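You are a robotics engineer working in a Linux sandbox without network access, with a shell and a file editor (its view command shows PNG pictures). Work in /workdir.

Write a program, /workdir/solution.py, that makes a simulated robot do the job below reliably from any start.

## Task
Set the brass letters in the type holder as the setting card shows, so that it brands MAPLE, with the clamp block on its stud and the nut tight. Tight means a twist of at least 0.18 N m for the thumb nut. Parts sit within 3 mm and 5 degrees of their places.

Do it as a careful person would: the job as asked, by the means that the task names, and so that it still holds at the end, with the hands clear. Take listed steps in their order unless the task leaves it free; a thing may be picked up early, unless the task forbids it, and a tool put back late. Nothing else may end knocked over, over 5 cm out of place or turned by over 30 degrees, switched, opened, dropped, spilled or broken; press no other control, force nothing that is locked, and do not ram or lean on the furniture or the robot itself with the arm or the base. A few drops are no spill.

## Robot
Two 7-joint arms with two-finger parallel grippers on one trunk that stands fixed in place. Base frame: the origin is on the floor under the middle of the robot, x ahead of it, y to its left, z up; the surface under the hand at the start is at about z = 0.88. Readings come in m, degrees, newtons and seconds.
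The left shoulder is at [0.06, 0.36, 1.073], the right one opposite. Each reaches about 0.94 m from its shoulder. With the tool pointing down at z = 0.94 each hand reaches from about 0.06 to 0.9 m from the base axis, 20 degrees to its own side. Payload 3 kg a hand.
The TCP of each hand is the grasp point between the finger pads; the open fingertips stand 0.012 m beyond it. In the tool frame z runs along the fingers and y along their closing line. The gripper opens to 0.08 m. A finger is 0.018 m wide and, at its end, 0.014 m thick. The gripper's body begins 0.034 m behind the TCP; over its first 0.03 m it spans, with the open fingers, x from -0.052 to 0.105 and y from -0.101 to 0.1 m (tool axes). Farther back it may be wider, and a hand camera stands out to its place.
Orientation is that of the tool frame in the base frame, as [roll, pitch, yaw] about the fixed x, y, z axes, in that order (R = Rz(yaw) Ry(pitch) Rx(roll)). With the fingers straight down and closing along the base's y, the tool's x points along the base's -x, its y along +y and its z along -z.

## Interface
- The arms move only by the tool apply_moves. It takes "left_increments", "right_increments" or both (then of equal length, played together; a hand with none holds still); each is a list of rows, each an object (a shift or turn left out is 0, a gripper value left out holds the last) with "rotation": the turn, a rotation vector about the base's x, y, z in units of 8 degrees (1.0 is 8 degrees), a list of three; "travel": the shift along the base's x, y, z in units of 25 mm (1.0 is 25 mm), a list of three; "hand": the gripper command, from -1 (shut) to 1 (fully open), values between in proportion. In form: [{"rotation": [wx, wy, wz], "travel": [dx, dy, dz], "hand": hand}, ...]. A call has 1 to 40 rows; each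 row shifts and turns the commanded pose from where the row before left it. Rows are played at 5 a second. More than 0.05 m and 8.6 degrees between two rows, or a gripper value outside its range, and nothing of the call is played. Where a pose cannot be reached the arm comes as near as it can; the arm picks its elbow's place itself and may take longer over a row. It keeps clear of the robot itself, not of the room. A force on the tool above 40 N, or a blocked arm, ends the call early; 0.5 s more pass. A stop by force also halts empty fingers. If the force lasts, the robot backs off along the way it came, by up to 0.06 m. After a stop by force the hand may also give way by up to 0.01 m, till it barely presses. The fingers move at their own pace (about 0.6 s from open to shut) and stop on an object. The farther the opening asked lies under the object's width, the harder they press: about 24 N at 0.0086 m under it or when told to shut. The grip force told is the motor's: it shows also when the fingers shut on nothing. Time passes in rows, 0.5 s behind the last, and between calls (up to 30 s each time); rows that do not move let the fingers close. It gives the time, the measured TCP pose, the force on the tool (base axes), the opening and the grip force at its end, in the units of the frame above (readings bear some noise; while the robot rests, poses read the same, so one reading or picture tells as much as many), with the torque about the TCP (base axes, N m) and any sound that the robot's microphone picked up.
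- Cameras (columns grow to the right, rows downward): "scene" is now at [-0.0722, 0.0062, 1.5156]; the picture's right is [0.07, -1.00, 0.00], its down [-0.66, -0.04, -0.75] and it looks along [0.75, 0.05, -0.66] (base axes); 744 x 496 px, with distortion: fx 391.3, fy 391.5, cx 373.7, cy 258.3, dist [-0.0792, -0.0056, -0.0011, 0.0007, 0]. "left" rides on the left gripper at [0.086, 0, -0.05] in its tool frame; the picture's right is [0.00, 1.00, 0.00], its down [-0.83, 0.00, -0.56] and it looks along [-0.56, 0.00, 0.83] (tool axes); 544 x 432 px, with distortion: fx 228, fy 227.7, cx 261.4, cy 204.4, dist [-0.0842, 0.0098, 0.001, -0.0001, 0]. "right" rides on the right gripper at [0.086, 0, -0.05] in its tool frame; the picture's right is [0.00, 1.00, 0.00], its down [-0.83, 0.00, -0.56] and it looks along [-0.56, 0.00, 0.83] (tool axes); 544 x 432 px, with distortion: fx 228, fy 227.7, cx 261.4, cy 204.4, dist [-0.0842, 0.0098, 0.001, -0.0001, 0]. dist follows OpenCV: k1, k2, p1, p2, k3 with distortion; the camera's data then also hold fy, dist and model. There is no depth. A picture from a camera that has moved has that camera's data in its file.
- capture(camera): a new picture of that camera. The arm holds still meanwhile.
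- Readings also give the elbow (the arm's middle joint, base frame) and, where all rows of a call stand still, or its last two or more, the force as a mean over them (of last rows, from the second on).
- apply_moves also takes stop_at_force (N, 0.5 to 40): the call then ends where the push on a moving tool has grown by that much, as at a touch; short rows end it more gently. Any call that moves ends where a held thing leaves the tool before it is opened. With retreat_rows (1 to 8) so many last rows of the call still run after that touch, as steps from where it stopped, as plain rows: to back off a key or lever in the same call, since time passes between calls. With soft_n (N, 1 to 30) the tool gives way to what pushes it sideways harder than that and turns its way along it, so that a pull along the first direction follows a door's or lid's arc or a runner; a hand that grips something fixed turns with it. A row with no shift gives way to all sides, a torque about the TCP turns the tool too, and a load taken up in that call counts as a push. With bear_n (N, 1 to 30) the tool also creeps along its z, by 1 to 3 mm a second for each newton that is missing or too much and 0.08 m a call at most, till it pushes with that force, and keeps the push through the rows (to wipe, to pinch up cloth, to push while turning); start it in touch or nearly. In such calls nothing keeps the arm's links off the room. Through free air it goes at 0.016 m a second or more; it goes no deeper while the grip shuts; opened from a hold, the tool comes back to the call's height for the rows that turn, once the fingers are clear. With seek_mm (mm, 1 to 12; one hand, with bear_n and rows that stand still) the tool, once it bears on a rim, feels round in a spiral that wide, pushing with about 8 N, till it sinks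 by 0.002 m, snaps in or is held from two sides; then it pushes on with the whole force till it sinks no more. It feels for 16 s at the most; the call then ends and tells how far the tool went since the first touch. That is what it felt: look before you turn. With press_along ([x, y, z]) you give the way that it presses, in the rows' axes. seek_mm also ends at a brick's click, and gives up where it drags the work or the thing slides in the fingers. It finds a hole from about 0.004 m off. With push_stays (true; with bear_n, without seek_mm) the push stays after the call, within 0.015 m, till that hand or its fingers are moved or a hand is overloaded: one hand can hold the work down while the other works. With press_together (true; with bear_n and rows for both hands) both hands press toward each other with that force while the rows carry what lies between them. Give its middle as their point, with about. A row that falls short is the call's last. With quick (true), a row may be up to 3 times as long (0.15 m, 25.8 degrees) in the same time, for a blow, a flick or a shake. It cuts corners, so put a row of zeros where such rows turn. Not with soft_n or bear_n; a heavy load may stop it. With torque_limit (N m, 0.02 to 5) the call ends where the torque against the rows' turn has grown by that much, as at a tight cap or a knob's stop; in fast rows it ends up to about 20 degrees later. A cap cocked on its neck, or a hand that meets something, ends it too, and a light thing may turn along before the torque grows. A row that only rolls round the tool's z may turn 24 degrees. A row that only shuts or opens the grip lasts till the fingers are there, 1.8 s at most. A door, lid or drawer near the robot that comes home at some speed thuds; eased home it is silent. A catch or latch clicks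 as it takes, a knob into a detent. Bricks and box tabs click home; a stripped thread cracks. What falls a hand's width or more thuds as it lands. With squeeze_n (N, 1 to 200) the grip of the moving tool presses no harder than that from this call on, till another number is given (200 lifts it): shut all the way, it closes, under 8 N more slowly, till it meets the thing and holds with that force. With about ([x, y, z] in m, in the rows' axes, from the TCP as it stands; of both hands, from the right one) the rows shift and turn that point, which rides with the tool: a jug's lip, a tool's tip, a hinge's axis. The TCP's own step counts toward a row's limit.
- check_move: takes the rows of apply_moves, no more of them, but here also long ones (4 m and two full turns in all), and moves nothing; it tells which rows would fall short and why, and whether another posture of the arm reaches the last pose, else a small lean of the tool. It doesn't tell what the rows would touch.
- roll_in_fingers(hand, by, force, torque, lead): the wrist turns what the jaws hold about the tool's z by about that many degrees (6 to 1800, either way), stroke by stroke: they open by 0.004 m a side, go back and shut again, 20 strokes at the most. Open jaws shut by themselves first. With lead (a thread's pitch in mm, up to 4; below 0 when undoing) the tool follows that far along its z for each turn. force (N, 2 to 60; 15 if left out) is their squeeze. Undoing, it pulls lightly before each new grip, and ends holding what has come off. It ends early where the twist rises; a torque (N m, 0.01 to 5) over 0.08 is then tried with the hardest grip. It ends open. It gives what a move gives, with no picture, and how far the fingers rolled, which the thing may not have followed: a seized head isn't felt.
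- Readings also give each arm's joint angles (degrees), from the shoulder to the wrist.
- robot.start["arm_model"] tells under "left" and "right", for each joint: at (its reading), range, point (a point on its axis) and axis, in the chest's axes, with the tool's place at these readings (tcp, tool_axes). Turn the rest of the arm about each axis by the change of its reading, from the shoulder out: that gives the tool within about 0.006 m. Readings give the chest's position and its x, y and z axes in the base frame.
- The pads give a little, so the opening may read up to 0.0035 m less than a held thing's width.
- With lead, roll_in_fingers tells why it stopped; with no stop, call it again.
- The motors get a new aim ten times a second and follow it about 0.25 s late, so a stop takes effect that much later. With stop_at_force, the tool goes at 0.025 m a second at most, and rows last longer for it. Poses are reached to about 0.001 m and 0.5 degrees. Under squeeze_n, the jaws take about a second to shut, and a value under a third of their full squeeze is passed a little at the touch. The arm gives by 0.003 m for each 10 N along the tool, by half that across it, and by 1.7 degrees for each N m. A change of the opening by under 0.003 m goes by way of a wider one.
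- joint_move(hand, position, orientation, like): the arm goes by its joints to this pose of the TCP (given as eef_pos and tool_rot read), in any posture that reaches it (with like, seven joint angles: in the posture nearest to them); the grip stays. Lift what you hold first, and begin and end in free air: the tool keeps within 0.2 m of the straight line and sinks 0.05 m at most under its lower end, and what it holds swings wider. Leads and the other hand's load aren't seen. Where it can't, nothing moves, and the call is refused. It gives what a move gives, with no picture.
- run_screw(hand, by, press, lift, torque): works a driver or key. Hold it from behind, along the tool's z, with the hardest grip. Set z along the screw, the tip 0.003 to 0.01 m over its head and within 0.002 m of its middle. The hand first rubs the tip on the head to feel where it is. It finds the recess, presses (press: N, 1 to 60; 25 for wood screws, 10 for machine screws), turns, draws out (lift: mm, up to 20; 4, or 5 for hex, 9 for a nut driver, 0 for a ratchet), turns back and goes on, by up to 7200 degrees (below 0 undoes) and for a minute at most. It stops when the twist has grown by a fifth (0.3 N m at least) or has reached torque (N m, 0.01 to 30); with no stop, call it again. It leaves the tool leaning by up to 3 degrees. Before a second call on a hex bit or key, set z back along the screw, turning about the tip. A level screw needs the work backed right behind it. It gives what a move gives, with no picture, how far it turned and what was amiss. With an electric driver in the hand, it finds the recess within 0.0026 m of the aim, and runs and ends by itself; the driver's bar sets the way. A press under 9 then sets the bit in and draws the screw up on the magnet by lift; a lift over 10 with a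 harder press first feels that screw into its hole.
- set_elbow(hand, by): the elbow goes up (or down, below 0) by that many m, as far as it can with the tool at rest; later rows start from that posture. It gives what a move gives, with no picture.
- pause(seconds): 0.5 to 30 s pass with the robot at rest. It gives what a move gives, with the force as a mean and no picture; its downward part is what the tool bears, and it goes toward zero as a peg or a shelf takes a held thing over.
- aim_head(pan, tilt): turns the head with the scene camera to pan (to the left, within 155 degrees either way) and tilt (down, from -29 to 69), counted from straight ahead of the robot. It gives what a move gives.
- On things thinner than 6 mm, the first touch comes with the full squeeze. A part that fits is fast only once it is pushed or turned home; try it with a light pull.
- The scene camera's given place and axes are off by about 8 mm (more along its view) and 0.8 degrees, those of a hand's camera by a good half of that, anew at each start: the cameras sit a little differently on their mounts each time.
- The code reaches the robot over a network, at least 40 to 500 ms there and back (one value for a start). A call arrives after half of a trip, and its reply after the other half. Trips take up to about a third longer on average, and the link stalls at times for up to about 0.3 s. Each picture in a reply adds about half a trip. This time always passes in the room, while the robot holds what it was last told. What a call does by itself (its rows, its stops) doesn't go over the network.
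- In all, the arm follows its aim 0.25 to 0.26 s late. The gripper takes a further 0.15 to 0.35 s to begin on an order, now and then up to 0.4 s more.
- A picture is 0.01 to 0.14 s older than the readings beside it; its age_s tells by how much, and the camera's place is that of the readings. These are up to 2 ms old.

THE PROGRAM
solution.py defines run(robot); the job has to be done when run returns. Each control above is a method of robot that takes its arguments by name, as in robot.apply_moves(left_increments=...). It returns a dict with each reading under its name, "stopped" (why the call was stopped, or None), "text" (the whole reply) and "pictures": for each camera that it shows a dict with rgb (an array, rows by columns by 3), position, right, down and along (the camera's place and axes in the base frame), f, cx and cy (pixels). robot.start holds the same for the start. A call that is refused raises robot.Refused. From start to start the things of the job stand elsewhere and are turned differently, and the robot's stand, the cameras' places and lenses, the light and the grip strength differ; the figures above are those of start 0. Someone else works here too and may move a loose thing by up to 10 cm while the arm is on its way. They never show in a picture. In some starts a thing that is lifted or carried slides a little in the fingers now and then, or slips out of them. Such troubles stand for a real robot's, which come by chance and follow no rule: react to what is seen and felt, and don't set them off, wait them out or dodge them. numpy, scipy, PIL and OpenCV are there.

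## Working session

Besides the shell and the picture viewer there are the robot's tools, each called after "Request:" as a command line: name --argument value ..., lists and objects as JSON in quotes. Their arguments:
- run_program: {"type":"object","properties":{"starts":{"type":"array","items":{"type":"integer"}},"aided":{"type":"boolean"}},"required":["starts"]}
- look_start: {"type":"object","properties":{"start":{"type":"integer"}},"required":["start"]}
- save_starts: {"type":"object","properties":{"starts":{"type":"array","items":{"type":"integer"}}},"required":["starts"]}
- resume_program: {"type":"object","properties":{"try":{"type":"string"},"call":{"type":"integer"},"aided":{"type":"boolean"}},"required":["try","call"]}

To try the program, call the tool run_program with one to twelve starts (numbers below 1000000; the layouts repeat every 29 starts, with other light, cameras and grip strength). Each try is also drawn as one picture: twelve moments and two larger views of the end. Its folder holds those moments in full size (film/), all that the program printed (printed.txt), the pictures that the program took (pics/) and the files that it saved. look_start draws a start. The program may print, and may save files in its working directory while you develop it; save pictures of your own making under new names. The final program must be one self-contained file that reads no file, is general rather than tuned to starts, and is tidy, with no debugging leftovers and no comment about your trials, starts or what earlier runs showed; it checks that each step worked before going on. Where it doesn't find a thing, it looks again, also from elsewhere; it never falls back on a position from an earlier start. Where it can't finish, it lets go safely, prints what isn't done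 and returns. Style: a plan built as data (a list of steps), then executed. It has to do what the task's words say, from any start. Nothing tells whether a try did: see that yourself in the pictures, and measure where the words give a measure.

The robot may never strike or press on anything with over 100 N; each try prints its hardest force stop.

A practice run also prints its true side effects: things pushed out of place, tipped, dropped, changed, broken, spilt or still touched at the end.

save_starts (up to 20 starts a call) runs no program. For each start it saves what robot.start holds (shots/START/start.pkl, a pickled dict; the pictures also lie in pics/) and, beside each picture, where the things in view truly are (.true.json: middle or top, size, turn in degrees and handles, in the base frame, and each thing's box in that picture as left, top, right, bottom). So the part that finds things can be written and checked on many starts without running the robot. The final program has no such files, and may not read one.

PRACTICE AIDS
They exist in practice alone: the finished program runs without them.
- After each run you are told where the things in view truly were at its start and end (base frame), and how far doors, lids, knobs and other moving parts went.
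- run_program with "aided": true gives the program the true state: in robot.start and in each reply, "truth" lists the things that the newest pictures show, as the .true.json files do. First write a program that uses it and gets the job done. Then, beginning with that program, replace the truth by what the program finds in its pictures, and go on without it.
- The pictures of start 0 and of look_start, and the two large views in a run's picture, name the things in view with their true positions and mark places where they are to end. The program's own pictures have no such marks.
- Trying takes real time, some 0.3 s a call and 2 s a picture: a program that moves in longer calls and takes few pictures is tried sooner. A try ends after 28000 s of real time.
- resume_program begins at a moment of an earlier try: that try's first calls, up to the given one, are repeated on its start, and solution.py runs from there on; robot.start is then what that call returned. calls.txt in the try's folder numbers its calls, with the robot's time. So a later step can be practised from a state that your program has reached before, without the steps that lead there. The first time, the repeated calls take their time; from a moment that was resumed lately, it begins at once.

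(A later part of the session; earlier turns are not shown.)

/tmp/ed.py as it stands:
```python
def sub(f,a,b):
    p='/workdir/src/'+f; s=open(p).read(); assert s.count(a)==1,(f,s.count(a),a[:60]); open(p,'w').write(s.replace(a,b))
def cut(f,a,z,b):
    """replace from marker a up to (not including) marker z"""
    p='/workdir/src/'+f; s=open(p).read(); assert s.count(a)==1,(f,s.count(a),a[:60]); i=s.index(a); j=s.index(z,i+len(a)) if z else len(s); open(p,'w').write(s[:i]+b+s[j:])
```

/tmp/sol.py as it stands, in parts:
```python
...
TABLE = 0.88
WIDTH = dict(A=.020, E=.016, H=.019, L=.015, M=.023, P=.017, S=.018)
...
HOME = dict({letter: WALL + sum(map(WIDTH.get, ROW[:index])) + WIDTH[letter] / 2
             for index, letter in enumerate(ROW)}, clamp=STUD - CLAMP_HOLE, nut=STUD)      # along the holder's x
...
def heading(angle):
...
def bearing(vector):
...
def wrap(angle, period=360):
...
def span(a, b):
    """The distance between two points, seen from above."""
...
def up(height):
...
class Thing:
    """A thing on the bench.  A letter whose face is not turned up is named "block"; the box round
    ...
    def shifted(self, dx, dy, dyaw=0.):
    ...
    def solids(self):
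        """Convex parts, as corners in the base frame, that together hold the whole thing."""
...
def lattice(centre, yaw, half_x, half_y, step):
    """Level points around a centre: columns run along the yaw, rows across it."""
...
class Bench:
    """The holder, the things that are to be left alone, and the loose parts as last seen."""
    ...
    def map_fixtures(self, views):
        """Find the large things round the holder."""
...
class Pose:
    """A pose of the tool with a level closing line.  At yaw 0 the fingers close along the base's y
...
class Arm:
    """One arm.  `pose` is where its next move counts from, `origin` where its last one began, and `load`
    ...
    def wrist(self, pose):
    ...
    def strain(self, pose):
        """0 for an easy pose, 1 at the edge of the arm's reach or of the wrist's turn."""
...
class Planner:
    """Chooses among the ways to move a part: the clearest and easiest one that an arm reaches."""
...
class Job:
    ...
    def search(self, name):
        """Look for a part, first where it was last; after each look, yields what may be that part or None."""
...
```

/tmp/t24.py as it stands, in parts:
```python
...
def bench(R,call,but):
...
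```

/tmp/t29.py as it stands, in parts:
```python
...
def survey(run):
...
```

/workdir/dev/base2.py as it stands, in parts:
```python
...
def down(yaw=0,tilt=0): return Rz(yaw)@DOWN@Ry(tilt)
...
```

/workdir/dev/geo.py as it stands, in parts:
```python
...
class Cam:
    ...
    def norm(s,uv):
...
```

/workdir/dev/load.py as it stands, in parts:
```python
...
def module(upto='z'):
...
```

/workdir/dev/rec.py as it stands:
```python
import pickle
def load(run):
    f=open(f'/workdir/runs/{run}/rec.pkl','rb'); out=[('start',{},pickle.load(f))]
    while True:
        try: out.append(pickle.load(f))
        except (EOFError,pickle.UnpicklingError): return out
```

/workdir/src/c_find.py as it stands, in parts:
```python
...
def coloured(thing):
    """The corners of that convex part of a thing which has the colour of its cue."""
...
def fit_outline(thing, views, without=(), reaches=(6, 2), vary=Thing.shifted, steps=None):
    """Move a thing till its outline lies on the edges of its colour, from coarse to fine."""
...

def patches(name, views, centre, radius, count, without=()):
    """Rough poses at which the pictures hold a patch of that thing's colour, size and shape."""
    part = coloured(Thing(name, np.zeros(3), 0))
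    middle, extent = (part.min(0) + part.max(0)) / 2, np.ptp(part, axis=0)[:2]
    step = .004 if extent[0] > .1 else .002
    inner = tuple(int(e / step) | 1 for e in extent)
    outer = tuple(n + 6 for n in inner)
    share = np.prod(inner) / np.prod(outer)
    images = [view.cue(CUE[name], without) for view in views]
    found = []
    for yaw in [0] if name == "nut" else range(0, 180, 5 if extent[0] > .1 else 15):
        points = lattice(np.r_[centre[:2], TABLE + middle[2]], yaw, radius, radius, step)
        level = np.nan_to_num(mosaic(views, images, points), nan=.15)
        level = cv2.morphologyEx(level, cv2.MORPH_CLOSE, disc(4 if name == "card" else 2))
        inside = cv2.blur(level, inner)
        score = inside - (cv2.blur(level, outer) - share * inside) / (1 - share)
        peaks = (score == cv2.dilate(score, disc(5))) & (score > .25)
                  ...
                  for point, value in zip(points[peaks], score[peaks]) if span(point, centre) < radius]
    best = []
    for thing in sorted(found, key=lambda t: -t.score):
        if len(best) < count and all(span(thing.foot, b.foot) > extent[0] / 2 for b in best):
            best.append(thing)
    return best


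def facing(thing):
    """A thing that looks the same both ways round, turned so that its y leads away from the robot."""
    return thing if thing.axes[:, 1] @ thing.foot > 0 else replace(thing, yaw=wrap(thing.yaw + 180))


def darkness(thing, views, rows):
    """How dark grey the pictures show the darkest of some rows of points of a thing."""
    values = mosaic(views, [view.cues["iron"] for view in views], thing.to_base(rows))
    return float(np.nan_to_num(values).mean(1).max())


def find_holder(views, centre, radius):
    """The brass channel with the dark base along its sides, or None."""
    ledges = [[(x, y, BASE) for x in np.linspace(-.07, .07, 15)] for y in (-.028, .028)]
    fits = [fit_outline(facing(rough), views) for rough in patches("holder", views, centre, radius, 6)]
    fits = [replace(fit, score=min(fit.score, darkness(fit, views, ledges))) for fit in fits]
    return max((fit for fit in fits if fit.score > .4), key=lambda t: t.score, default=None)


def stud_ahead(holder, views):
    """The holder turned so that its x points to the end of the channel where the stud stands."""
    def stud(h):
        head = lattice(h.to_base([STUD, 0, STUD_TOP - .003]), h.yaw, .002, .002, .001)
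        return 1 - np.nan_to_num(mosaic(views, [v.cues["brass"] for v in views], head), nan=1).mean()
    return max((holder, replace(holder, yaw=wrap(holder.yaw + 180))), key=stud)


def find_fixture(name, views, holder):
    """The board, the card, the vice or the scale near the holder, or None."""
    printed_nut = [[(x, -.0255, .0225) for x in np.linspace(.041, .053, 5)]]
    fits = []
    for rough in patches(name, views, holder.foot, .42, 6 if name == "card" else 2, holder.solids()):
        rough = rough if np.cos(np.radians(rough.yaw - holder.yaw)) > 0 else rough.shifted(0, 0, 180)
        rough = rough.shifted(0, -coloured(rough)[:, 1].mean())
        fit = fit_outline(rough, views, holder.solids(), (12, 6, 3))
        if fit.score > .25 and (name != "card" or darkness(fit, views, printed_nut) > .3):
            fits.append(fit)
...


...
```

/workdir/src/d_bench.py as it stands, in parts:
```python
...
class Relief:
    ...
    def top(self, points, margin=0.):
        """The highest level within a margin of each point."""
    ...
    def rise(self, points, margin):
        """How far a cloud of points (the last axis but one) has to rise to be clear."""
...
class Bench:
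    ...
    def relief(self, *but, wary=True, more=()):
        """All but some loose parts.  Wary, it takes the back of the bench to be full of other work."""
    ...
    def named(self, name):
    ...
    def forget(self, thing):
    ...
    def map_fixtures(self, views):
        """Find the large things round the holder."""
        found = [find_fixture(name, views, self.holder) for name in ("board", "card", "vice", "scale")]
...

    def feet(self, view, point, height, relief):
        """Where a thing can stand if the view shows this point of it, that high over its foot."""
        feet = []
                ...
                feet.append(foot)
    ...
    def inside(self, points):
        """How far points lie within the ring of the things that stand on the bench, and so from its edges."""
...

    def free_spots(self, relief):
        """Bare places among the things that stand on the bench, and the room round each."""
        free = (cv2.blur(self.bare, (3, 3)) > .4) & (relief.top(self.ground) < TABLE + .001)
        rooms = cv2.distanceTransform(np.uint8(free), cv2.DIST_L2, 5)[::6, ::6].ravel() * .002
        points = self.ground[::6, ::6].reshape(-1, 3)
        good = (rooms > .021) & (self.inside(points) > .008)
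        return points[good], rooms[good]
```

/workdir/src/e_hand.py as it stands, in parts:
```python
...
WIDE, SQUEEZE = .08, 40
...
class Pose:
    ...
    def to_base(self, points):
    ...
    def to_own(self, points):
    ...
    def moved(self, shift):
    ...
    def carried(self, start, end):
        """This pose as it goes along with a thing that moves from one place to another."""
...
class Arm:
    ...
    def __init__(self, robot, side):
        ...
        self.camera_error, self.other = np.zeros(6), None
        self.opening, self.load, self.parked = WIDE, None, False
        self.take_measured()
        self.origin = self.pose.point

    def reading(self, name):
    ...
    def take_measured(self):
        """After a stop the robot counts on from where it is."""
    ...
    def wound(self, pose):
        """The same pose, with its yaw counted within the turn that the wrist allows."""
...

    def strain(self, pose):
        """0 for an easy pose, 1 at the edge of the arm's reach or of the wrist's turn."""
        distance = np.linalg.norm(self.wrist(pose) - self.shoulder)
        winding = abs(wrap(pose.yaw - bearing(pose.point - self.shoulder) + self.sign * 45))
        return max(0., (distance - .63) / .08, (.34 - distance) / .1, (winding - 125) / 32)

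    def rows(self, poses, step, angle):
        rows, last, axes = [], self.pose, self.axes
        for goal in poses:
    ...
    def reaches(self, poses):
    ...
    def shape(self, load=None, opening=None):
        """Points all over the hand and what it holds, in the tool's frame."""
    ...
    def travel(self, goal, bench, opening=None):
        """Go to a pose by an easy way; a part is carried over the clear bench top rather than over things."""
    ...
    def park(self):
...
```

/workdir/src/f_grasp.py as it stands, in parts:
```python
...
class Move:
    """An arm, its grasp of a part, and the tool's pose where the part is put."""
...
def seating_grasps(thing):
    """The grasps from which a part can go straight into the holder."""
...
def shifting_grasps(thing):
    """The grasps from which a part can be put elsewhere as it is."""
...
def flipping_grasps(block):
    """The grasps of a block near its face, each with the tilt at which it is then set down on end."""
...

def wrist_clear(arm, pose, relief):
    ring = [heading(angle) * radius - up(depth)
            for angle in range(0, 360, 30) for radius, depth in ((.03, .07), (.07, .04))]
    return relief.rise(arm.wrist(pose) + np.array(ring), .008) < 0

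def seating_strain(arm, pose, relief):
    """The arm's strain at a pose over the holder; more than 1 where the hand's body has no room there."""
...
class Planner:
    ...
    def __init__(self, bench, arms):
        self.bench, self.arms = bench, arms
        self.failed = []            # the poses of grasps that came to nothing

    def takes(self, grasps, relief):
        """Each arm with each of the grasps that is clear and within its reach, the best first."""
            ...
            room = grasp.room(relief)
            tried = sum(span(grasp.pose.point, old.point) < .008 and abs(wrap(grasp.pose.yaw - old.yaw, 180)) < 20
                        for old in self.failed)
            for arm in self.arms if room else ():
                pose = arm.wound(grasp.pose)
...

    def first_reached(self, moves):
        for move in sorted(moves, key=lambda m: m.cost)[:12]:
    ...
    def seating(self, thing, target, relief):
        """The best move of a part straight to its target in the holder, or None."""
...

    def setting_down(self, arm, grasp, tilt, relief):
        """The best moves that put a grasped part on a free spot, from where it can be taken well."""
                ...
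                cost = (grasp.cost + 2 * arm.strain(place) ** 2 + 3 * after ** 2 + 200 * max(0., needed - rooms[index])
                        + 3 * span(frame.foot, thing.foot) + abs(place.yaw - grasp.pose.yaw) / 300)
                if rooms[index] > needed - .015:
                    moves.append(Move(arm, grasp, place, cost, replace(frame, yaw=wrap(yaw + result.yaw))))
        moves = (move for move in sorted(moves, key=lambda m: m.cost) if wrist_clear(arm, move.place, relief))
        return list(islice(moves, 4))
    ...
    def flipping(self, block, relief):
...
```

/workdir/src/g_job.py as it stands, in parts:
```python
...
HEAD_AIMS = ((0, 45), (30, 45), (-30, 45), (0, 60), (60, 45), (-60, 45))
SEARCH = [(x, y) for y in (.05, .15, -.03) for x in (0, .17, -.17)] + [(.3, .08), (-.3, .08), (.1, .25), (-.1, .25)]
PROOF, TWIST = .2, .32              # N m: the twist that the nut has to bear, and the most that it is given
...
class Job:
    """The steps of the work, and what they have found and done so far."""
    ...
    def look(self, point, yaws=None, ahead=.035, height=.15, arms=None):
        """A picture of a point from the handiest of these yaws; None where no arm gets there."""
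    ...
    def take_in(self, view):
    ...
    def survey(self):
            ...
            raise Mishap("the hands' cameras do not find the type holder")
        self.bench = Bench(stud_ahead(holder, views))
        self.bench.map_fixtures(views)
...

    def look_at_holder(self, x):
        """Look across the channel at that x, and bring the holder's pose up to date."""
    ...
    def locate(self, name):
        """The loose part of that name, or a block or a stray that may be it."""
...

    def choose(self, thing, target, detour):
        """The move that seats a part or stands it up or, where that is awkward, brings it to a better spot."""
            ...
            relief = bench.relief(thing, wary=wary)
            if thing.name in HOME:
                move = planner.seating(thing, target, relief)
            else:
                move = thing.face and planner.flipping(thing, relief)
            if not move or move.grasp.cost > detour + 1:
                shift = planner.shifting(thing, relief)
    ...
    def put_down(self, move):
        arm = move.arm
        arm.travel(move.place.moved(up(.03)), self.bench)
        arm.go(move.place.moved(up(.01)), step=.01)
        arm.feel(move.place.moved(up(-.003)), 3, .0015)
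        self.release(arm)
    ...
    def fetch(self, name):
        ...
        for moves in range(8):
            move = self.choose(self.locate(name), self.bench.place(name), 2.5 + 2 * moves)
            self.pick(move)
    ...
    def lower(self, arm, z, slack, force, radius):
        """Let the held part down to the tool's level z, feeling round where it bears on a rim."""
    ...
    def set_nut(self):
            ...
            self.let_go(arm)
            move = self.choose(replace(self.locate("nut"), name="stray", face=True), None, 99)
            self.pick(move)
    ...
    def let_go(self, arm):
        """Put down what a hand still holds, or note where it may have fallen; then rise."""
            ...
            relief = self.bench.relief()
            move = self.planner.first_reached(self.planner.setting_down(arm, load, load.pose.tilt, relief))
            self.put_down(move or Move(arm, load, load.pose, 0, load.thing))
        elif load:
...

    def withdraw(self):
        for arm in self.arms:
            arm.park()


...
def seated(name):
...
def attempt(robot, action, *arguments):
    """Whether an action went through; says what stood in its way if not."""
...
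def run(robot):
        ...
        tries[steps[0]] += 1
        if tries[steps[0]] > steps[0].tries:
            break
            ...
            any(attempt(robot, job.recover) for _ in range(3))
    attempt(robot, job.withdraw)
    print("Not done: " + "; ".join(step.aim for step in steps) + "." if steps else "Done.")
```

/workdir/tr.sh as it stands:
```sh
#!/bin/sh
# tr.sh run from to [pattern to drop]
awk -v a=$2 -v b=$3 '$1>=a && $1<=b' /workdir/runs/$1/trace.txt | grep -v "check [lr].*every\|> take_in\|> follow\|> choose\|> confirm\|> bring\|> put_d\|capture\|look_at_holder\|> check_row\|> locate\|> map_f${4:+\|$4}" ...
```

View /workdir/v/a.png

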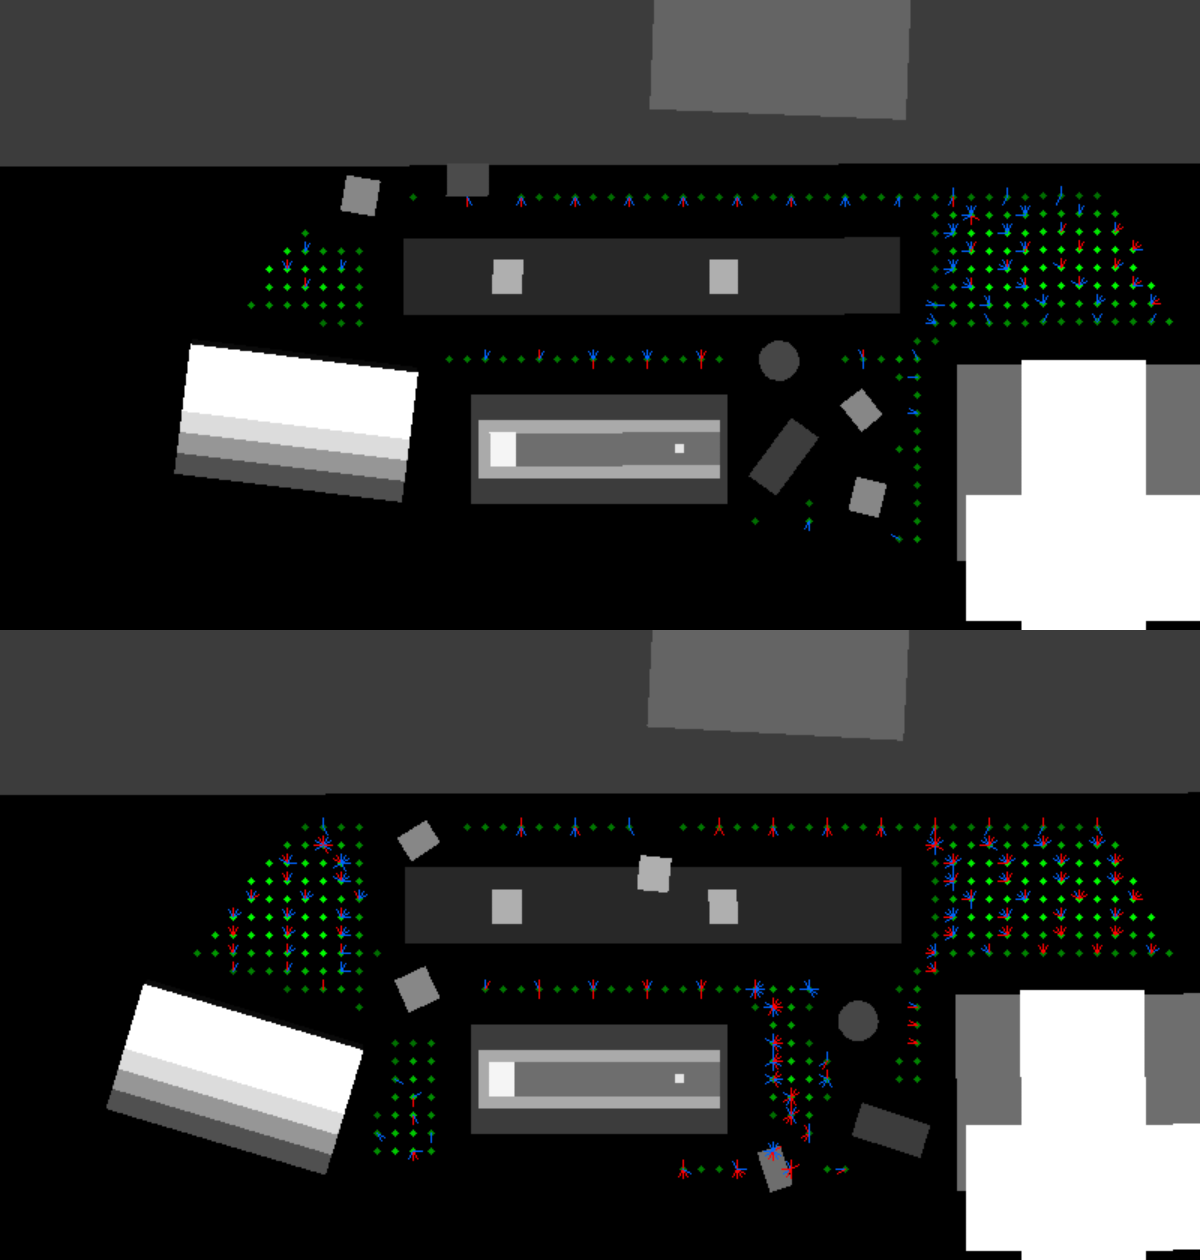

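```bash
cd /workdir; cat > /tmp/t33.py <<'E'
import sys,re,glob,pickle; sys.path.insert(0,'dev')
import load, rec, numpy as np
from scipy.spatial.transform import Rotation as Rot
S=load.module(); D=[]
for r in sorted(glob.glob('runs/01[2-5]*/rec.pkl')+glob.glob('runs/02*/rec.pkl')+glob.glob('runs/019*/rec.pkl')):
    R=rec.load(r.split('/')[1])
    class Rb: start=R[0][2]
    arms={s:S.Arm(Rb,s) for s in ('left','right')}; last=R[0][2]
    for n,k,q in R[1:]:
        if not isinstance(q,dict): continue
        if n=='check_move':
            side='left' if 'left_increments' in k else 'right'; a=arms[side]
            p=np.array(last[side+'_eef_pos']); M=Rot.from_euler('xyz',last[side+'_tool_rot'],degrees=True)
            m=re.search(r'fall short: row ([\d, ]+)\(row \d+: ([^;]*);',q['text']); first=int(m[1].split(',')[0]) if m else 99
            if 'fall short' in q['text'] and not m: print(q['text'][:200]); continue
            for i,row in enumerate(k[side+'_increments'],1):
                if i>first: break
                p=p+np.array(row['travel'])*.025; M=Rot.from_rotvec(np.array(row['rotation'])*8,degrees=True)*M; A=M.as_matrix()
                pose=S.Pose(p,S.bearing(A[:,1])-90,np.degrees(np.arctan2(A[2,0],-A[2,2])))
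                w=a.wrist(pose)-a.shoulder; out=S.bearing(p-a.shoulder); z=A[:,2]
                D.append((m[2][:22] if i==first else 'ok',a.strain(pose),np.linalg.norm(w),-a.sign*S.bearing(w),w[2],z@S.heading(out),-a.sign*(z@S.heading(out+90)),a.sign*S.wrap(pose.yaw-out+a.sign*45),a.sign*p[1]))
        elif 'left_eef_pos' in q: last=q
pickle.dump(D,open('/tmp/reach.pkl','wb'))
E
python /tmp/t33.py | head; python - <<'E'
import pickle,numpy as np,collections
D=pickle.load(open('/tmp/reach.pkl','rb')); g=collections.defaultdict(list)
for d in D: g[d[0]].append(d[1:])
np.set_printoptions(precision=2,suppress=True,linewidth=150)
print('strain dist inward wz lean_out lean_in winding y')
for k,v in g.items():
    v=np.unique(np.round(np.array(v),2),axis=0); u=v[v[:,0]<1]; print(k,len(v),len(u))
    if len(u): print(np.percentile(u,[0,10,50,90,100] if k!='ok' else [0,1,50,95,99,100],axis=0))
E
```

```text
strain dist inward wz lean_out lean_in winding y
ok 26423 26363
[[   0.      0.27  -43.3    -0.12   -0.81   -0.83 -153.19   -0.3 ]
 [   0.      0.33  -28.92    0.02   -0.22   -0.43 -129.07   -0.17]
 [   0.      0.56   28.96    0.11    0.      0.     25.54    0.05]
 [   0.37    0.66   49.99    0.24    0.26    0.09  101.69    0.42]
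 [   0.72    0.68   52.25    0.29    0.5     0.23  127.29    0.53]
 [   0.99    0.71   66.59    0.31    0.82    0.83  156.71    0.62]]
joint 1 at its end (1  260 234
[[  0.     0.49  26.1    0.02  -0.01  -0.4  -39.1   -0.19]
 [  0.     0.49  49.73   0.08   0.    -0.39 -37.91  -0.14]
 [  0.     0.55  51.89   0.11  -0.    -0.     8.23  -0.12]
 [  0.     0.58  60.08   0.15   0.14   0.   115.03  -0.1 ]
 [  0.98   0.71  60.33   0.16   0.5    0.22 115.95   0.02]]
the arm is stretched 61 0
joint 1, 7 at its end  2 2
[[  0.     0.49  56.33   0.02   0.09  -0.24 114.96  -0.1 ]
 [  0.     0.49  56.33   0.02   0.09  -0.24 114.98  -0.1 ]
 [  0.     0.49  56.34   0.02   0.09  -0.24 115.06  -0.1 ]
 [  0.     0.49  56.34   0.02   0.09  -0.24 115.13  -0.1 ]
 [  0.     0.49  56.34   0.02   0.09  -0.24 115.15  -0.1 ]]
```

```bash
cd /workdir; python - <<'E'
import sys; sys.path.insert(0,'/tmp')
from ed import *
cut('e_hand.py','    def strain(self, pose):','    def rows(','''    def strain(self, pose):
        """0 for an easy pose, 1 at the edge of the arm's reach or of the shoulder's or the wrist's turn."""
        wrist = self.wrist(pose) - self.shoulder
        distance, across = np.linalg.norm(wrist), -self.sign * bearing(wrist)
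        winding = abs(wrap(pose.yaw - bearing(pose.point - self.shoulder) + self.sign * 45))
        return max(0., (distance - .63) / .08, (.34 - distance) / .1, (across - 40) / 22, (winding - 125) / 32)

''')
cut('d_bench.py','    def free_spots(self, relief):',None,'''    def free_spots(self, relief):
        """Bare places among the things that stand on the bench and along the board, and the room round each."""
        free = (cv2.blur(self.bare, (3, 3)) > .4) & (relief.top(self.ground) < TABLE + .001)
        rooms = cv2.distanceTransform(np.uint8(free), cv2.DIST_L2, 5)[::6, ::6].ravel() * .002
        points = self.ground[::6, ::6].reshape(-1, 3)
        for board in (thing for thing in self.fixtures if thing.name == "board"):
            line = board.to_base([[x, 0, board.size[2]] for x in np.arange(-.132, .133, .012)])
            clear = [room * (relief.top(line, room) < line[:, 2] + .001) for room in (.026, .036)]
            points, rooms = np.vstack([points, line]), np.r_[rooms, np.max(clear, 0)]
        good = (rooms > .021) & (self.inside(points) > .008)
        return points[good], rooms[good]
''')
sub('f_grasp.py','''        self.failed = []            # the poses of grasps that came to nothing
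''','''        self.failed = []            # the poses of grasps that came to nothing
        self.spent = []             # the poses at which parts were put down, or were to be
''')
cut('f_grasp.py','    def first_reached(self, moves):','    def setting_down','''    @staticmethod
    def reached(moves):
        """Those among the best moves that the robot finds within reach."""
        for move in sorted(moves, key=lambda m: m.cost)[:16]:
            pick, place = move.grasp.pose, move.place
            if move.arm.reaches([pick.moved(up(.08)), pick, pick.moved(up(.06)), place.moved(up(.06)), place]):
                yield move

    def seatings(self, thing, relief):
        """The moves of a part straight to its place in the holder."""
        for arm, grasp, _ in self.takes(seating_grasps(thing), relief):
            for turn in range(0, 360, 45) if thing.name == "nut" else [0]:
                place = arm.wound(grasp.pose.carried(thing, self.bench.place(thing.name).shifted(0, 0, turn)))
                if seating_strain(arm, place, relief) < 1:
                    swing = abs(place.yaw - grasp.pose.yaw) / 300
                    yield Move(arm, grasp, place, grasp.cost + 2 * arm.strain(place) ** 2 + swing)

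''')
sub('f_grasp.py','''+ 3 * span(frame.foot, thing.foot) + abs(place.yaw - grasp.pose.yaw) / 300)''','''+ 3 * span(frame.foot, thing.foot) + abs(place.yaw - grasp.pose.yaw) / 300
                        + 3 * sum(alike(place, old, .025, 30) for old in self.spent))''')
cut('f_grasp.py','        moves = (move for move in sorted(moves, key=lambda m: m.cost) if wrist_clear',None,'''        best = []
        for move in sorted(moves, key=lambda m: m.cost):
            if len(best) < 4 and not any(alike(move.place, b.place, .03, 30) for b in best):
                best += [move] * wrist_clear(arm, move.place, relief)
        return best

    def settings_down(self, tilts, relief):
        """Good moves to free spots from grasps, each given with the tilt at which it is set down."""
        moves, kinds = [], set()
        for arm, grasp, given in self.takes(tilts, relief):
            kind = arm.side, round(grasp.pose.yaw), np.sign(grasp.pose.tilt)
            if kind not in kinds and len(kinds) < 8 and sum(m.cost < grasp.cost + 1 for m in moves) < 4:
                kinds.add(kind)
                moves += self.setting_down(arm, grasp, tilts[given], relief)
        return moves

    def furthering(self, thing, relief):
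        """The best move that seats a part or stands a block on end, or None."""
        if thing.name in HOME:
            moves = self.seatings(thing, relief)
        else:
            moves = self.settings_down(dict(flipping_grasps(thing)), relief) if thing.face else []
        return next(self.reached(moves), None)

    def shifting(self, thing, relief):
        """The best move of a part to a free spot, if possible to one from which the work goes on; or None."""
        first = None
        for move in self.reached(self.settings_down({g: g.pose.tilt for g in shifting_grasps(thing)}, relief)):
            if not (thing.name in HOME or thing.face) or self.furthering(move.result, relief):
                return move
            first = first or move
        return first
''')
sub('f_grasp.py','''def wrist_clear(arm, pose, relief):''','''def alike(a, b, distance, angle):
    """Whether two poses of the tool are about the same."""
    return span(a.point, b.point) < distance and max(abs(wrap(a.yaw - b.yaw, 180)), abs(a.tilt - b.tilt)) < angle


def wrist_clear(arm, pose, relief):''')
sub('f_grasp.py','''    return relief.rise(arm.wrist(pose) + np.array(ring), .008) < 0''','''    return bool(relief.rise(arm.wrist(pose) + np.array(ring), .008) < 0)''')
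sub('f_grasp.py','''            tried = sum(span(grasp.pose.point, old.point) < .008 and abs(wrap(grasp.pose.yaw - old.yaw, 180)) < 20
                        for old in self.failed)
''','''            tried = sum(alike(grasp.pose, old, .008, 20) for old in self.failed)
''')
sub('g_job.py','def choose(self, thing, target, detour):','def choose(self, thing, detour):')
sub('g_job.py','''            if thing.name in HOME:
                move = planner.seating(thing, target, relief)
            else:
                move = thing.face and planner.flipping(thing, relief)
''','''            move = planner.furthering(thing, relief)
''')
sub('g_job.py','self.choose(self.locate(name), self.bench.place(name), 2.5','self.choose(self.locate(name), 2.5')
sub('g_job.py','face=True), None, 99)','face=True), 99)')
sub('g_job.py','''        arm = move.arm
        arm.travel(move.place.moved(up(.03)), self.bench)
''','''        arm = move.arm
        self.planner.spent.append(move.place)
        arm.travel(move.place.moved(up(.03)), self.bench)
''')
sub('g_job.py','''            move = self.planner.first_reached(self.planner.setting_down(arm, load, load.pose.tilt, relief))
            self.put_down(move or Move(arm, load, load.pose, 0, load.thing))''','''            moves = self.planner.setting_down(arm, load, load.pose.tilt, relief)
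            self.put_down(next(self.planner.reached(moves), Move(arm, load, load.pose, 0, load.thing)))''')
# fixtures: yaw near the holder's; a look at each end
sub('c_find.py','''def patches(name, views, centre, radius, count, without=()):''','''def patches(name, views, centre, radius, count, without=(), yaws=None):''')
sub('c_find.py','''    for yaw in [0] if name == "nut" else range(0, 180, 5 if extent[0] > .1 else 15):''','''    for yaw in yaws or range(0, 180, dict(nut=180, clamp=15).get(name, 5)):''')
cut('c_find.py','    fits = []\n    for rough in patches(name, views, holder.foot','        if fit.score > .25','''    fits, yaws = [], [holder.yaw + turn for turn in range(-40, 41, 5)]
    for rough in patches(name, views, holder.foot, .42, 6 if name == "card" else 2, holder.solids(), yaws):
        rough = rough.shifted(0, -coloured(rough)[:, 1].mean())
        fit = fit_outline(rough, views, holder.solids() + rough.solids()[1:] * (name == "vice"), (12, 6, 3))
''')
sub('c_find.py','"""The board, the card, the vice or the scale near the holder, or None."""','"""The board, the card, the vice or the scale, which stand near the holder and roughly square to it; or None."""')
E
cat > /tmp/t30.py <<'E'
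import sys; sys.path.insert(0,'/tmp')
from t29 import *
for run in sys.argv[1:]:
    R,vs=survey(run); h=R.fix[0]; o=[]
    for n in ('vice','scale','card','board'):
        f=S.find_fixture(n,vs,h); o.append(f and f'{n} {np.round(h.to_own(f.foot)[:2]*1000)} {f.yaw-h.yaw:.0f} {f.score:.2f}')
    print(run,*o)
E
python /tmp/t30.py 021_start8 021_start18 021_start2 021_start4 021_start9 020_start1
```

```text
021_start8 vice [323.  -5.] -0 0.32 scale [118. 339.] 0 0.35 card [-217.    8.] -3 0.83 board [ 42. 120.] -0 0.51
021_start18 None scale [124. 330.] -2 0.33 card [-260.   68.] -3 0.85 board [ 35. 115.] 0 0.52
021_start2 vice [324.  -7.] 0 0.29 scale [121. 339.] -1 0.35 card [-242.   47.] 0 0.89 board [ 34. 116.] 0 0.57
021_start4 vice [323.  -4.] 0 0.31 scale [123. 337.] -3 0.34 card [-225.   19.] 2 0.90 board [ 35. 115.] 0 0.59
021_start9 vice [323.  -7.] -0 0.29 scale [124. 341.] -3 0.31 card [-242.    3.] -17 0.80 board [ 36. 116.] 0 0.56
020_start1 vice [324.  -6.] 0 0.26 scale [122. 332.] -1 0.30 card [-249.   92.] 20 0.89 board [ 36. 116.] 0 0.49
```

```bash
cd /workdir; python - <<'E'
import sys; sys.path.insert(0,'/tmp')
from ed import *
sub('c_find.py','holder.solids() + rough.solids()[1:] * (name == "vice"), (12, 6, 3))','holder.solids(), (12, 6, 3))')
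sub('c_find.py','if fit.score > .25 and (name','if fit.score > .15 and (name')
cut('g_job.py','        self.bench = Bench(stud_ahead(holder, views))','    def look_at_holder','''        self.bench = bench = Bench(stud_ahead(holder, views))
        for x, y in SURROUNDINGS:
            views += filter(None, [self.look(holder.to_base([x, y, 0]), None, .07, .27, arms)])
            if y == 0 and x < 0 or bench.fixtures:
                bench.map_fixtures(views)
                if len(bench.fixtures) == len(FIXTURES):
                    break
        for view in views:
            self.take_in(view)
        self.planner = Planner(bench, arms)

''')
E
python /tmp/t30.py 021_start8 021_start18 021_start2
```

```text
021_start8 vice [323.  -8.] 0 0.43 scale [118. 339.] 0 0.35 card [-217.    8.] -3 0.83 board [ 42. 120.] -0 0.51
021_start18 vice [315.  -8.] -1 0.16 scale [124. 330.] -2 0.33 card [-260.   68.] -3 0.85 board [ 35. 115.] 0 0.52
021_start2 vice [324.  -8.] 0 0.39 scale [121. 339.] -1 0.35 card [-242.   47.] 0 0.89 board [ 34. 116.] 0 0.57
```

```bash
cd /workdir; python - <<'E'
import sys; sys.path.insert(0,'/tmp')
from ed import *
cut('g_job.py','        for x, y in SURROUNDINGS:','        for view in views:\n            self.take_in(view)\n        self.planner','''        for places in SURROUNDINGS:
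            points = [bench.holder.to_base([x, y, 0]) for x, y in places]
            views += filter(None, [self.look(point, None, .07, .27, arms) for point in points])
            if bench.map_fixtures(views):
                break
''')
sub('g_job.py','''SEARCH = [''','''SURROUNDINGS = ([(.22, .03), (-.22, .03)], [(-.3, .15), (0, .2), (.3, .15)])      # in the holder's frame, like SEARCH
SEARCH = [''')
cut('d_bench.py','        """Find the large things round the holder."""','    def feet','''        """Find the large things round the holder; tells whether all are found."""
        found = [find_fixture(name, views, self.holder) for name in ("board", "card", "vice", "scale")]
        self.fixtures = [thing for thing in found if thing]
        self.ground = lattice(self.holder.foot, self.holder.yaw, .4, .3, .002)
        self.bare = np.zeros(self.ground.shape[:2], np.float32)
        return all(found)

''')
sub('e_hand.py','''        self.opening, self.load, self.parked = WIDE, None, False
''','''        self.opening, self.load, self.parked, self.knocks = WIDE, None, False, 0
''')
sub('e_hand.py','''                self.take_measured()
                return self.reply["stopped"] or''','''                self.take_measured()
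                self.knocks += "passed its limit" in self.reply["text"]
                return self.reply["stopped"] or''')
sub('g_job.py','''    def withdraw(self):
        for arm in self.arms:
            arm.park()
''','''    def stuck(self):
        """Whether a hand cannot get rid of its load, or keeps running into something."""
        return any(arm.load or arm.knocks > 2 for arm in self.arms)

    def withdraw(self):
        for arm in self.arms:
            self.let_go(arm)
            arm.park()
''')
sub('g_job.py','if tries[steps[0]] > steps[0].tries:','if tries[steps[0]] > steps[0].tries or job.stuck():')
sub('g_job.py','    attempt(robot, job.withdraw)','    any(attempt(robot, job.withdraw) for _ in range(3))')
E
cat > /tmp/t8.py <<'E'
# offline: each layout, a letter laid down at its own place or at random places; count moves
import sys; sys.path.insert(0,'/workdir/dev')
from load import *
import json
S=module()
def setup(s):
    class R:
        Refused=ValueError
    r=R(); r.start=pickle.load(open(f'shots/{s}/start.pkl','rb')); T={t['name']:t for f in glob.glob(f'shots/{s}/pics/*.true.json') for t in json.load(open(f))['things']}
    job=S.Job(r)
    for a in job.arms:
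        a.parked=True
        a.reaches=lambda poses,a=a: all(-a.sign*S.bearing(a.wrist(p)-a.shoulder)<53 and np.linalg.norm(a.wrist(p)-a.shoulder)<.705 for p in poses)
    mk=lambda n,k:S.Thing(n,np.array([*T[k]['centre'][:2],T[k]['foot_top_z'][0]]),T[k]['yaw'])
    h=mk('holder','type holder'); B=job.bench=S.Bench(h)
    at=lambda n,x,y:S.Thing(n,h.to_base([x,y,0]),h.yaw)
    B.fixtures=[mk('board','type board') if 'type board' in T else at('board',.035,.115),mk('card','setting card') if 'setting card' in T else at('card',-.24,.03),at('vice',.3235,-.009),at('scale',.123,.336)]
    B.ground=S.lattice(h.foot,h.yaw,.4,.3,.002); v=h.to_own(B.ground)[...,1]; B.bare=np.float32((v>-.085)&(v<.2))
    N={'clamp':'clamp block','nut':'thumb nut',**{c:f'letter {c.lower()} type' for c in 'AEHLMPS'}}
    for n,k in N.items():
        if k not in T: continue
        t=mk(n,k)
        if T[k]['tilt']: t=lay(t,abs(T[k]['foot_top_z'][1]-T[k]['foot_top_z'][0]-.022)<.0005,t.yaw)
        B.loose.append(t)
    job.planner=S.Planner(B,job.arms); return job
def lay(t,deep,yaw):
    w=S.WIDTH[t.name]; b=S.Thing('block',t.foot,yaw+90*deep,(.025,w,.022) if deep else (.025,.022,w),face=True); b.true=t.name; return b
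def play(job):
    B=job.bench; out=[]; worst=0
    for n in list(S.ROW)+['clamp','nut']:
        for i in range(8):
            t=B.named(n) or next((x for x in B.loose if getattr(x,'true',0)==n),None)
            if t is None: break
            try: m=job.choose(t,2.5+2*i)
            except S.Mishap as e: out.append(f'{n}:FAIL'); B.forget(t); break
            B.forget(m.grasp.thing); onb='B' if m.result and m.result.foot[2]>.885 else ''
            if m.result or i: out.append(f"{n if m.grasp.thing is t else '*'+m.grasp.thing.name}:{m.arm.side[0]}{m.cost:.0f}{onb}"+(f'({m.grasp.pose.tilt:.0f}>{m.place.tilt:.0f})' if m.result and m.place.tilt else ''))
            if not m.result: B.seated.append(n); break
            res=m.result; job.planner.spent.append(m.place)
            if res.name=='block' and not res.face: n2=m.grasp.thing.true; res=S.Thing(n2,res.foot,res.yaw+(90 if abs(res.size[0]-.022)<.0005 else 0))
            elif res.name=='block': res.true=m.grasp.thing.true
            B.loose.append(res)
        else: out.append('LOOP')
    return ' '.join(out)
if __name__=='__main__':
    extra=int(sys.argv[1])
    for s in map(int,sys.argv[2:]):
        job=setup(s); rng=np.random.default_rng(s+100*extra); t0=time.time(); B=job.bench
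        for n in rng.choice(list(S.ROW),2*(extra>0),replace=False):
            t=B.named(n)
            if t: B.loose.remove(t); B.loose.append(lay(t,rng.integers(2),rng.uniform(0,360)))
        print(s,play(job),round(time.time()-t0),'s',flush=True)
E
(python /tmp/t8.py 0 0 1 2 3 4 5 6 7 8 9 > /tmp/o1 2>&1 & python /tmp/t8.py 0 10 11 12 13 14 15 16 17 18 19 > /tmp/o2 2>&1; wait; cat /tmp/o1 /tmp/o2)
```

```text
0 M:l3(15>15) M:l2 clamp:l2(-15>-15) clamp:r1 7 s
1 A:r1(15>15) A:r2 clamp:r2 clamp:r1 9 s
2 E:r2B E:r3B(-25>55) E:r1 P:r2B P:r1 clamp:l3(-15>-15) clamp:r2 15 s
3 L:r1 L:r1 M:l3 M:l2 9 s
4 E:r3(27>27) E:r3B(-25>55) E:r2 L:l4(15>15) L:r2 P:l5(15>15) P:l2 M:r3(-25>55) M:r1 clamp:r1(15>15) clamp:r1 34 s
5 L:l1B L:l1 P:l2(15>15) P:l2 11 s
6  1 s
7 E:l2(-15>-15) E:l1 L:l2B(15>15) L:l1 P:l1 P:l1 13 s
8 E:l4 E:l2 L:r2B(-27>-27) L:r1 A:r2(15>15) A:r1 15 s
9 E:l3 E:r1 L:l2B L:r3B(-15>57) L:r2 M:r2B(-15>-15) M:l1 clamp:l5(-15>-15) clamp:r1 49 s
10 E:l2B(-15>-15) E:l2 5 s
11 *M:l2B(-15>-15) L:r3B(15>15) L:r3B(-25>55) L:r1 P:r2(27>27) P:r1 A:l3(-15>-15) A:r2 26 s
12 E:l1 E:l1 M:r1 M:r1 clamp:l2 clamp:r2 14 s
13 L:r1B L:r2 A:r2(15>15) A:r1 8 s
14 clamp:r2(27>27) clamp:r1 6 s
15 E:l2B E:l2 P:l2B P:l1 A:r10(15>15) A:r2B(-25>55) A:l1 M:r1B M:l1 29 s
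16 L:l2B(-15>-15) L:l2 clamp:l2 clamp:r2 8 s
17 L:l7B(15>15) L:r2B(-25>55) L:r1 A:r3B(15>15) A:r1 24 s
18 E:l3(-15>-15) E:l3 P:l3B(-15>-15) P:l2 A:l2B(15>15) A:l2 M:l2B(-15>-15) M:l2 22 s
19 clamp:l2(-15>-15) clamp:l1 5 s
```

```bash
cd /workdir; (timeout 570 python /tmp/t8.py 1 0 1 2 3 4 5 6 7 8 9 > /tmp/o1 2>&1 & timeout 570 python /tmp/t8.py 1 10 11 12 13 14 15 16 17 18 19 > /tmp/o2 2>&1; wait; cat /tmp/o1 /tmp/o2 | sed 's/(-25>55)/^/g; s/(\(-\?[0-9]*\)>\1)//g')
```

```text
0 A:r4B(-15>57) A:r1 M:l3 M:r5B(-15>57) M:r2 clamp:l2 clamp:r1 24 s
1 L:r1 L:r3B(-15>57) L:r1 A:r1 A:r2 M:r2B M:r4(-15>57) M:r1 clamp:r2 clamp:r1 34 s
2 E:r2B E:r3B^ E:r1 L:r1 L:r2B^ L:r1 P:r2B P:r1 clamp:l3 clamp:r2 27 s
3 L:r2 L:r4B(45>-27) L:r1B L:r2 P:l2 P:r5B(-15>57) P:r3 M:l3 M:l2 33 s
4 E:r3 E:r3B^ E:r2 L:l4 L:r2 P:l2B P:r4(45>-27) P:r1 M:r3^ M:r1 clamp:r1 clamp:r1 34 s
5 L:l2B L:r2B^ L:l2 P:l2 P:l2 A:r1B A:r3B(-15>57) A:r1 28 s
6 P:r2 P:r3B^ P:r3 M:l1 M:l2^ M:l1 21 s
7 E:l2 E:r2B^ E:r1 L:l2B L:l1 P:l1 P:l1 A:r4B(-15>57) A:r1 19 s
8 E:l7 E:l7(-15>57) E:l2 L:r2B L:r1 A:r2 A:r1 M:r2B M:r4B(45>-27) M:r1 46 s
9 E:l3 E:r1 L:l2 L:l4B(45>-27) L:l1 P:l3 P:r5B(-15>57) P:r1 M:l3B^ M:r1 clamp:l5 clamp:r1 48 s
10 E:l2B E:l2 P:l1 P:l4B(-15>57) P:r2 M:l1 M:r3B(-15>57) M:l1 33 s
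11 E:r4B(-15>57) E:r1 *M:l2B L:r3B L:r3B(50>-28) L:r1 P:r2 P:r1 A:l3 A:r2 30 s
12 E:l3(-15>57) E:l1 M:r2 M:r3B(-15>57) M:l2 clamp:l2 clamp:r2 28 s
13 E:r3B E:r3B^ E:r1 L:r2B L:r4B^ L:r1 A:r2 A:r1 27 s
14 E:r2 E:r2B^ E:r1 A:l4B A:r3B(-15>57) A:r1 clamp:r2 clamp:r1 28 s
15 E:l2B E:l2 P:r2B P:r2B^ P:l1 A:r10 A:r3^ A:r1 M:r1B M:l1 26 s
16 E:l2B E:l1B E:l7B(45>-27) E:l2 L:l2B L:l2 M:l1 M:l2^ M:l1 clamp:l2 clamp:r2 35 s
17 E:r2B E:r3B^ E:r3 L:l7B L:r3B^ L:r1 A:r3B A:r1 M:r3B^ M:r1 34 s
18 E:l3 E:l3 L:l2B L:l3B(-15>57) L:l3 P:l3B P:l2 A:l2B A:l2 M:l2B M:l3B(-15>57) M:l2 27 s
19 L:l2^ L:l1 M:l5^ M:l1 clamp:l2 clamp:l1 11 s
```

```bash
cd /workdir; n=$(grep "shut on nothing" runs/021_start4/trace.txt | head -1 | awk '{print $1}'); W=230 ./tr.sh 021_start4 $((n-14)) $((n+30)) "take_in\|HELD\|follow" | cut -c1-215
```

```text
582 1234 apply r 3 [.6564,-.0339,.9352] [-180.0,-.2,-151.4] F [.0,.5,.1] M .01 w .0375 .1 
583 1286 roll_ r 0 {'by': 720,'force': 40,'torque': .2,'lead': .8} [.6542,-.0346,.9331] [-179.6,-.5,-151.5] F [-.3,-1.4,.0] M -.01 w .0387 .2 fingers rolled: 720.0
584 1288 apply r 3 [.6562,-.0336,.9334] [-179.8,.2,-151.5] F [.0,.1,-.5] M -.02 w .0387 .1 
585 1289 apply r 3 [.6562,-.0336,.9333] [-179.8,.2,-151.5] F [-.1,-.4,-.3] M -.02 w .0387 .0 
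586 1291 apply r 3 [.657,-.0337,.9333] [-179.8,.2,-151.5] F [-.1,.5,-.7] M -.04 w .0387 .1 
587 1343 roll_ r 0 {'by': 720,'force': 40,'torque': .2,'lead': .8} [.6548,-.0345,.9313] [-179.3,.6,-151.9] F [-.1,.8,-.2] M .02 w .0387 .1 fingers rolled: 720.0
588 1345 apply r 3 [.6568,-.0338,.9312] [179.8,-.1,-151.4] F [.0,.5,-.4] M .02 w .0387 .1 
589 1383 roll_ r 0 {'by': 720,'force': 40,'torque': .2,'lead': .8} [.6543,-.0348,.9303] [179.9,-.3,-110.5] F [.1,1.1,.0] M .02 w .0387 .0 the twist at the wrist rose to the torque asked for fingers rolled: 355.0
591 1386 apply r 8 [.6565,-.0333,.9312] [180.0,.1,-151.4] F [.5,-1.2,.9] M .01 w .0382 .1 
592 1400 roll_ r 0 {'by': 240,'force': 40,'torque': .2,'lead': .8} [.6562,-.0346,.9311] [180.0,.1,-175.4] F [.6,.1,-.6] M -.01 w .0397 .1 the twist at the wrist rose to the torque asked for fingers rolled: 22.0
594 1403 apply r 6 [.6564,-.034,.9301] [-179.9,.2,-151.5] F [-.6,-.1,.6] M .05 w .0396 .1 
595 1404 apply r 3 [.6565,-.0337,.9301] [-179.9,.2,-151.5] F [-.2,-2.6,.3] M .03 w .0393 .1 
596 1446 roll_ r 0 {'by': 120,'force': 40,'torque': .32,'lead': .8} [.6566,-.0334,.9402] [179.8,.2,-170.6] F [1.2,.5,.4] M -.02 w .0001 24.4 the grip shut on nothing fingers rolled: 21.0
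596 1446 > recover
597 1448 apply r 3 {'squeeze_n': 40} [.6566,-.0334,.9402] [179.8,.2,-170.6] F [.0,-.6,1.0] M .01 w .0081 .1 
598 1450 apply r 6 [.6563,-.0336,.9705] [179.8,.2,-170.6] F [.2,1.1,.0] M .01 w .0081 .1 
601 1457 apply r 27 [.6007,.0195,.9899] [179.8,.0,.0] F [-.5,-.3,-.1] M .01 w .0081 .1 
604 1464 apply r 24 [.6577,-.0263,.9351] [179.7,-.1,-150.8] F [.2,.4,-.4] M -.01 w .038 .8 
605 1466 apply r 3 [.6575,-.0266,.9352] [179.7,-.1,-150.8] F [-.8,2.6,-.5] M .01 w .0385 1.7 
606 1467 apply r 3 [.6577,-.0267,.9352] [179.7,-.2,-150.7] F [-2.4,2.7,.1] M .06 w .0387 1.3 
607 1469 apply r 3 [.6578,-.027,.9352] [179.6,-.1,-150.7] F [-2.7,4.3,-.2] M .05 w .039 2.3 
608 1470 apply r 3 [.6578,-.027,.9352] [179.6,-.1,-150.7] F [-2.9,4.9,-1.4] M .03 w .039 2.2 
609 1483 roll_ r 0 {'by': 720,'force': 40,'torque': .2,'lead': .8} [.6573,-.0262,.9353] [179.9,.2,-151.4] F [-.1,-.1,.4] M .01 w .039 .1 the twist at the wrist rose to the torque asked for fingers rolled: .0
611 1485 apply r 3 [.6584,-.027,.93] [179.9,.2,-150.9] F [.0,-.5,.1] M .03 w .039 .0 
612 1486 apply r 3 [.6572,-.028,.9301] [179.9,.2,-150.9] F [.1,.4,-1.1] M .02 w .039 .1 
613 1488 apply r 3 [.6584,-.027,.9298] [179.9,.2,-150.9] F [.7,.2,-.1] M .0 w .039 .0 
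614 1490 apply r 3 [.6583,-.028,.9301] [179.9,.2,-150.9] F [.2,-.1,.0] M -.01 w .039 .0 
615 1503 roll_ r 0 {'by': 240,'force': 40,'torque': .2,'lead': .8} [.6559,-.0255,.9299] [179.9,.2,-171.5] F [-.1,-.7,.7] M -.02 w .0394 .0 the twist at the wrist rose to the torque asked for fingers rolled: 21.0
617 1506 apply r 5 [.6585,-.0274,.9297] [180.0,.2,-151.1] F [.4,-.1,.7] M -.01 w .0394 .1 
618 1507 apply r 3 [.6585,-.0274,.9297] [180.0,.2,-151.1] F [-.8,-.1,-.7] M -.02 w .0394 .1 
619 1509 apply r 3 [.6574,-.0277,.9298] [180.0,.2,-151.1] F [-.3,.5,.1] M .02 w .0394 .1 
620 1510 apply r 3 [.6574,-.0277,.9297] [180.0,.2,-151.1] F [.6,.4,-.6] M -.03 w .0394 .0 
621 1524 roll_ r 0 {'by': 120,'force': 40,'torque': .32,'lead': .8} [.6577,-.0264,.9301] [-180.0,.1,-171.5] F [-.2,-.5,-.2] M .01 w .0394 .0 the twist at the wrist rose to the torque asked for fingers rolled: 21.0
623 1527 apply r 5 [.6576,-.0271,.9301] [180.0,.1,-150.8] F [-.5,.8,.3] M .0 w .0397 .0 
624 1528 apply r 3 [.6587,-.0271,.9301] [180.0,.1,-150.8] F [.7,.3,.1] M .02 w .0397 .1 
625 1530 apply r 3 [.6577,-.0271,.9302] [180.0,.1,-150.8] F [.9,.5,.6] M .01 w .0397 .0 
626 1531 apply r 3 [.6577,-.0283,.9302] [180.0,.1,-150.8] F [.0,-.3,-.5] M .0 w .0397 .1 
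```

```bash
cd /workdir; python - <<'E'
import sys; sys.path.insert(0,'dev')
import rec
R=rec.load('021_start4')
print([l for l in R[596][2]['text'].split('\n') if not l.startswith(('left','chest','head'))])
for i in range(575,640):
    if i<len(R) and R[i][0]=='capture':
        T={t['name']:t for t in R[i][2]['truth']}; print(i,[(T[n]['centre'],T[n]['yaw'],T[n].get('tilt')) for n in ('type holder','thumb nut') if n in T])
E
grep follow_holder runs/021_start4/trace.txt | grep "<" | tail -3; python /tmp/t22.py 'thumb nut' 021_start4:575:625
```

```text
['clock: 1445.8', 'right_eef_pos: [0.6566, -0.0334, 0.9402]', 'right_tool_rot: [179.8, 0.2, -170.6]', 'right_contact_force: [1.2, 0.5, 0.4]', 'right_mean force: [0.0, 0.12, 0.33]', 'right_moment: [0.01, 0.0, -0.02]', 'right_gripper_width: 0.0001', 'right_grasp_force: 24.4', 'right_joint angles: [22.4, 30.6, 7.3, 95.2, -4.4, 54.2, 21.9]', 'right_elbow: [0.2699, -0.2626, 1.3045]', 'fingers rolled: 21.0', 'strokes: 1', 'stopped: the grip shut on nothing']
590 [([0.655, 0.019, 0.903], -90.0, 0), ([0.654, -0.035, 0.921], -6.0, 0)]
593 [([0.655, 0.019, 0.903], -90.0, 0), ([0.654, -0.035, 0.921], -6.0, 0)]
602 [([0.658, 0.035, 0.903], -89.0, 0), ([0.659, -0.019, 0.921], -6.0, 0)]
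610 [([0.66, 0.03, 0.903], -88.0, 0), ([0.662, -0.024, 0.921], -5.0, 0)]
616 [([0.66, 0.029, 0.903], -88.0, 0), ([0.662, -0.025, 0.921], -5.0, 0)]
622 [([0.661, 0.029, 0.903], -88.0, 0), ([0.662, -0.025, 0.921], -7.0, 0)]
628 [([0.661, 0.027, 0.903], -88.0, 0), ([0.662, -0.027, 0.921], -7.0, 0)]
634 [([0.66, 0.027, 0.903], -88.0, 0), ([0.662, -0.027, 0.921], -8.0, 0)]
550 1150 < follow_holder holder[0.6556, 0.02, 0.88] -90.1 s0.69/0.17
565 1173 < follow_holder holder[0.6567, 0.02, 0.88] -90.0 s0.68/0.20
602 1457 < follow_holder holder[0.6575, 0.026, 0.88] -89.5 s0.68/0.16
```

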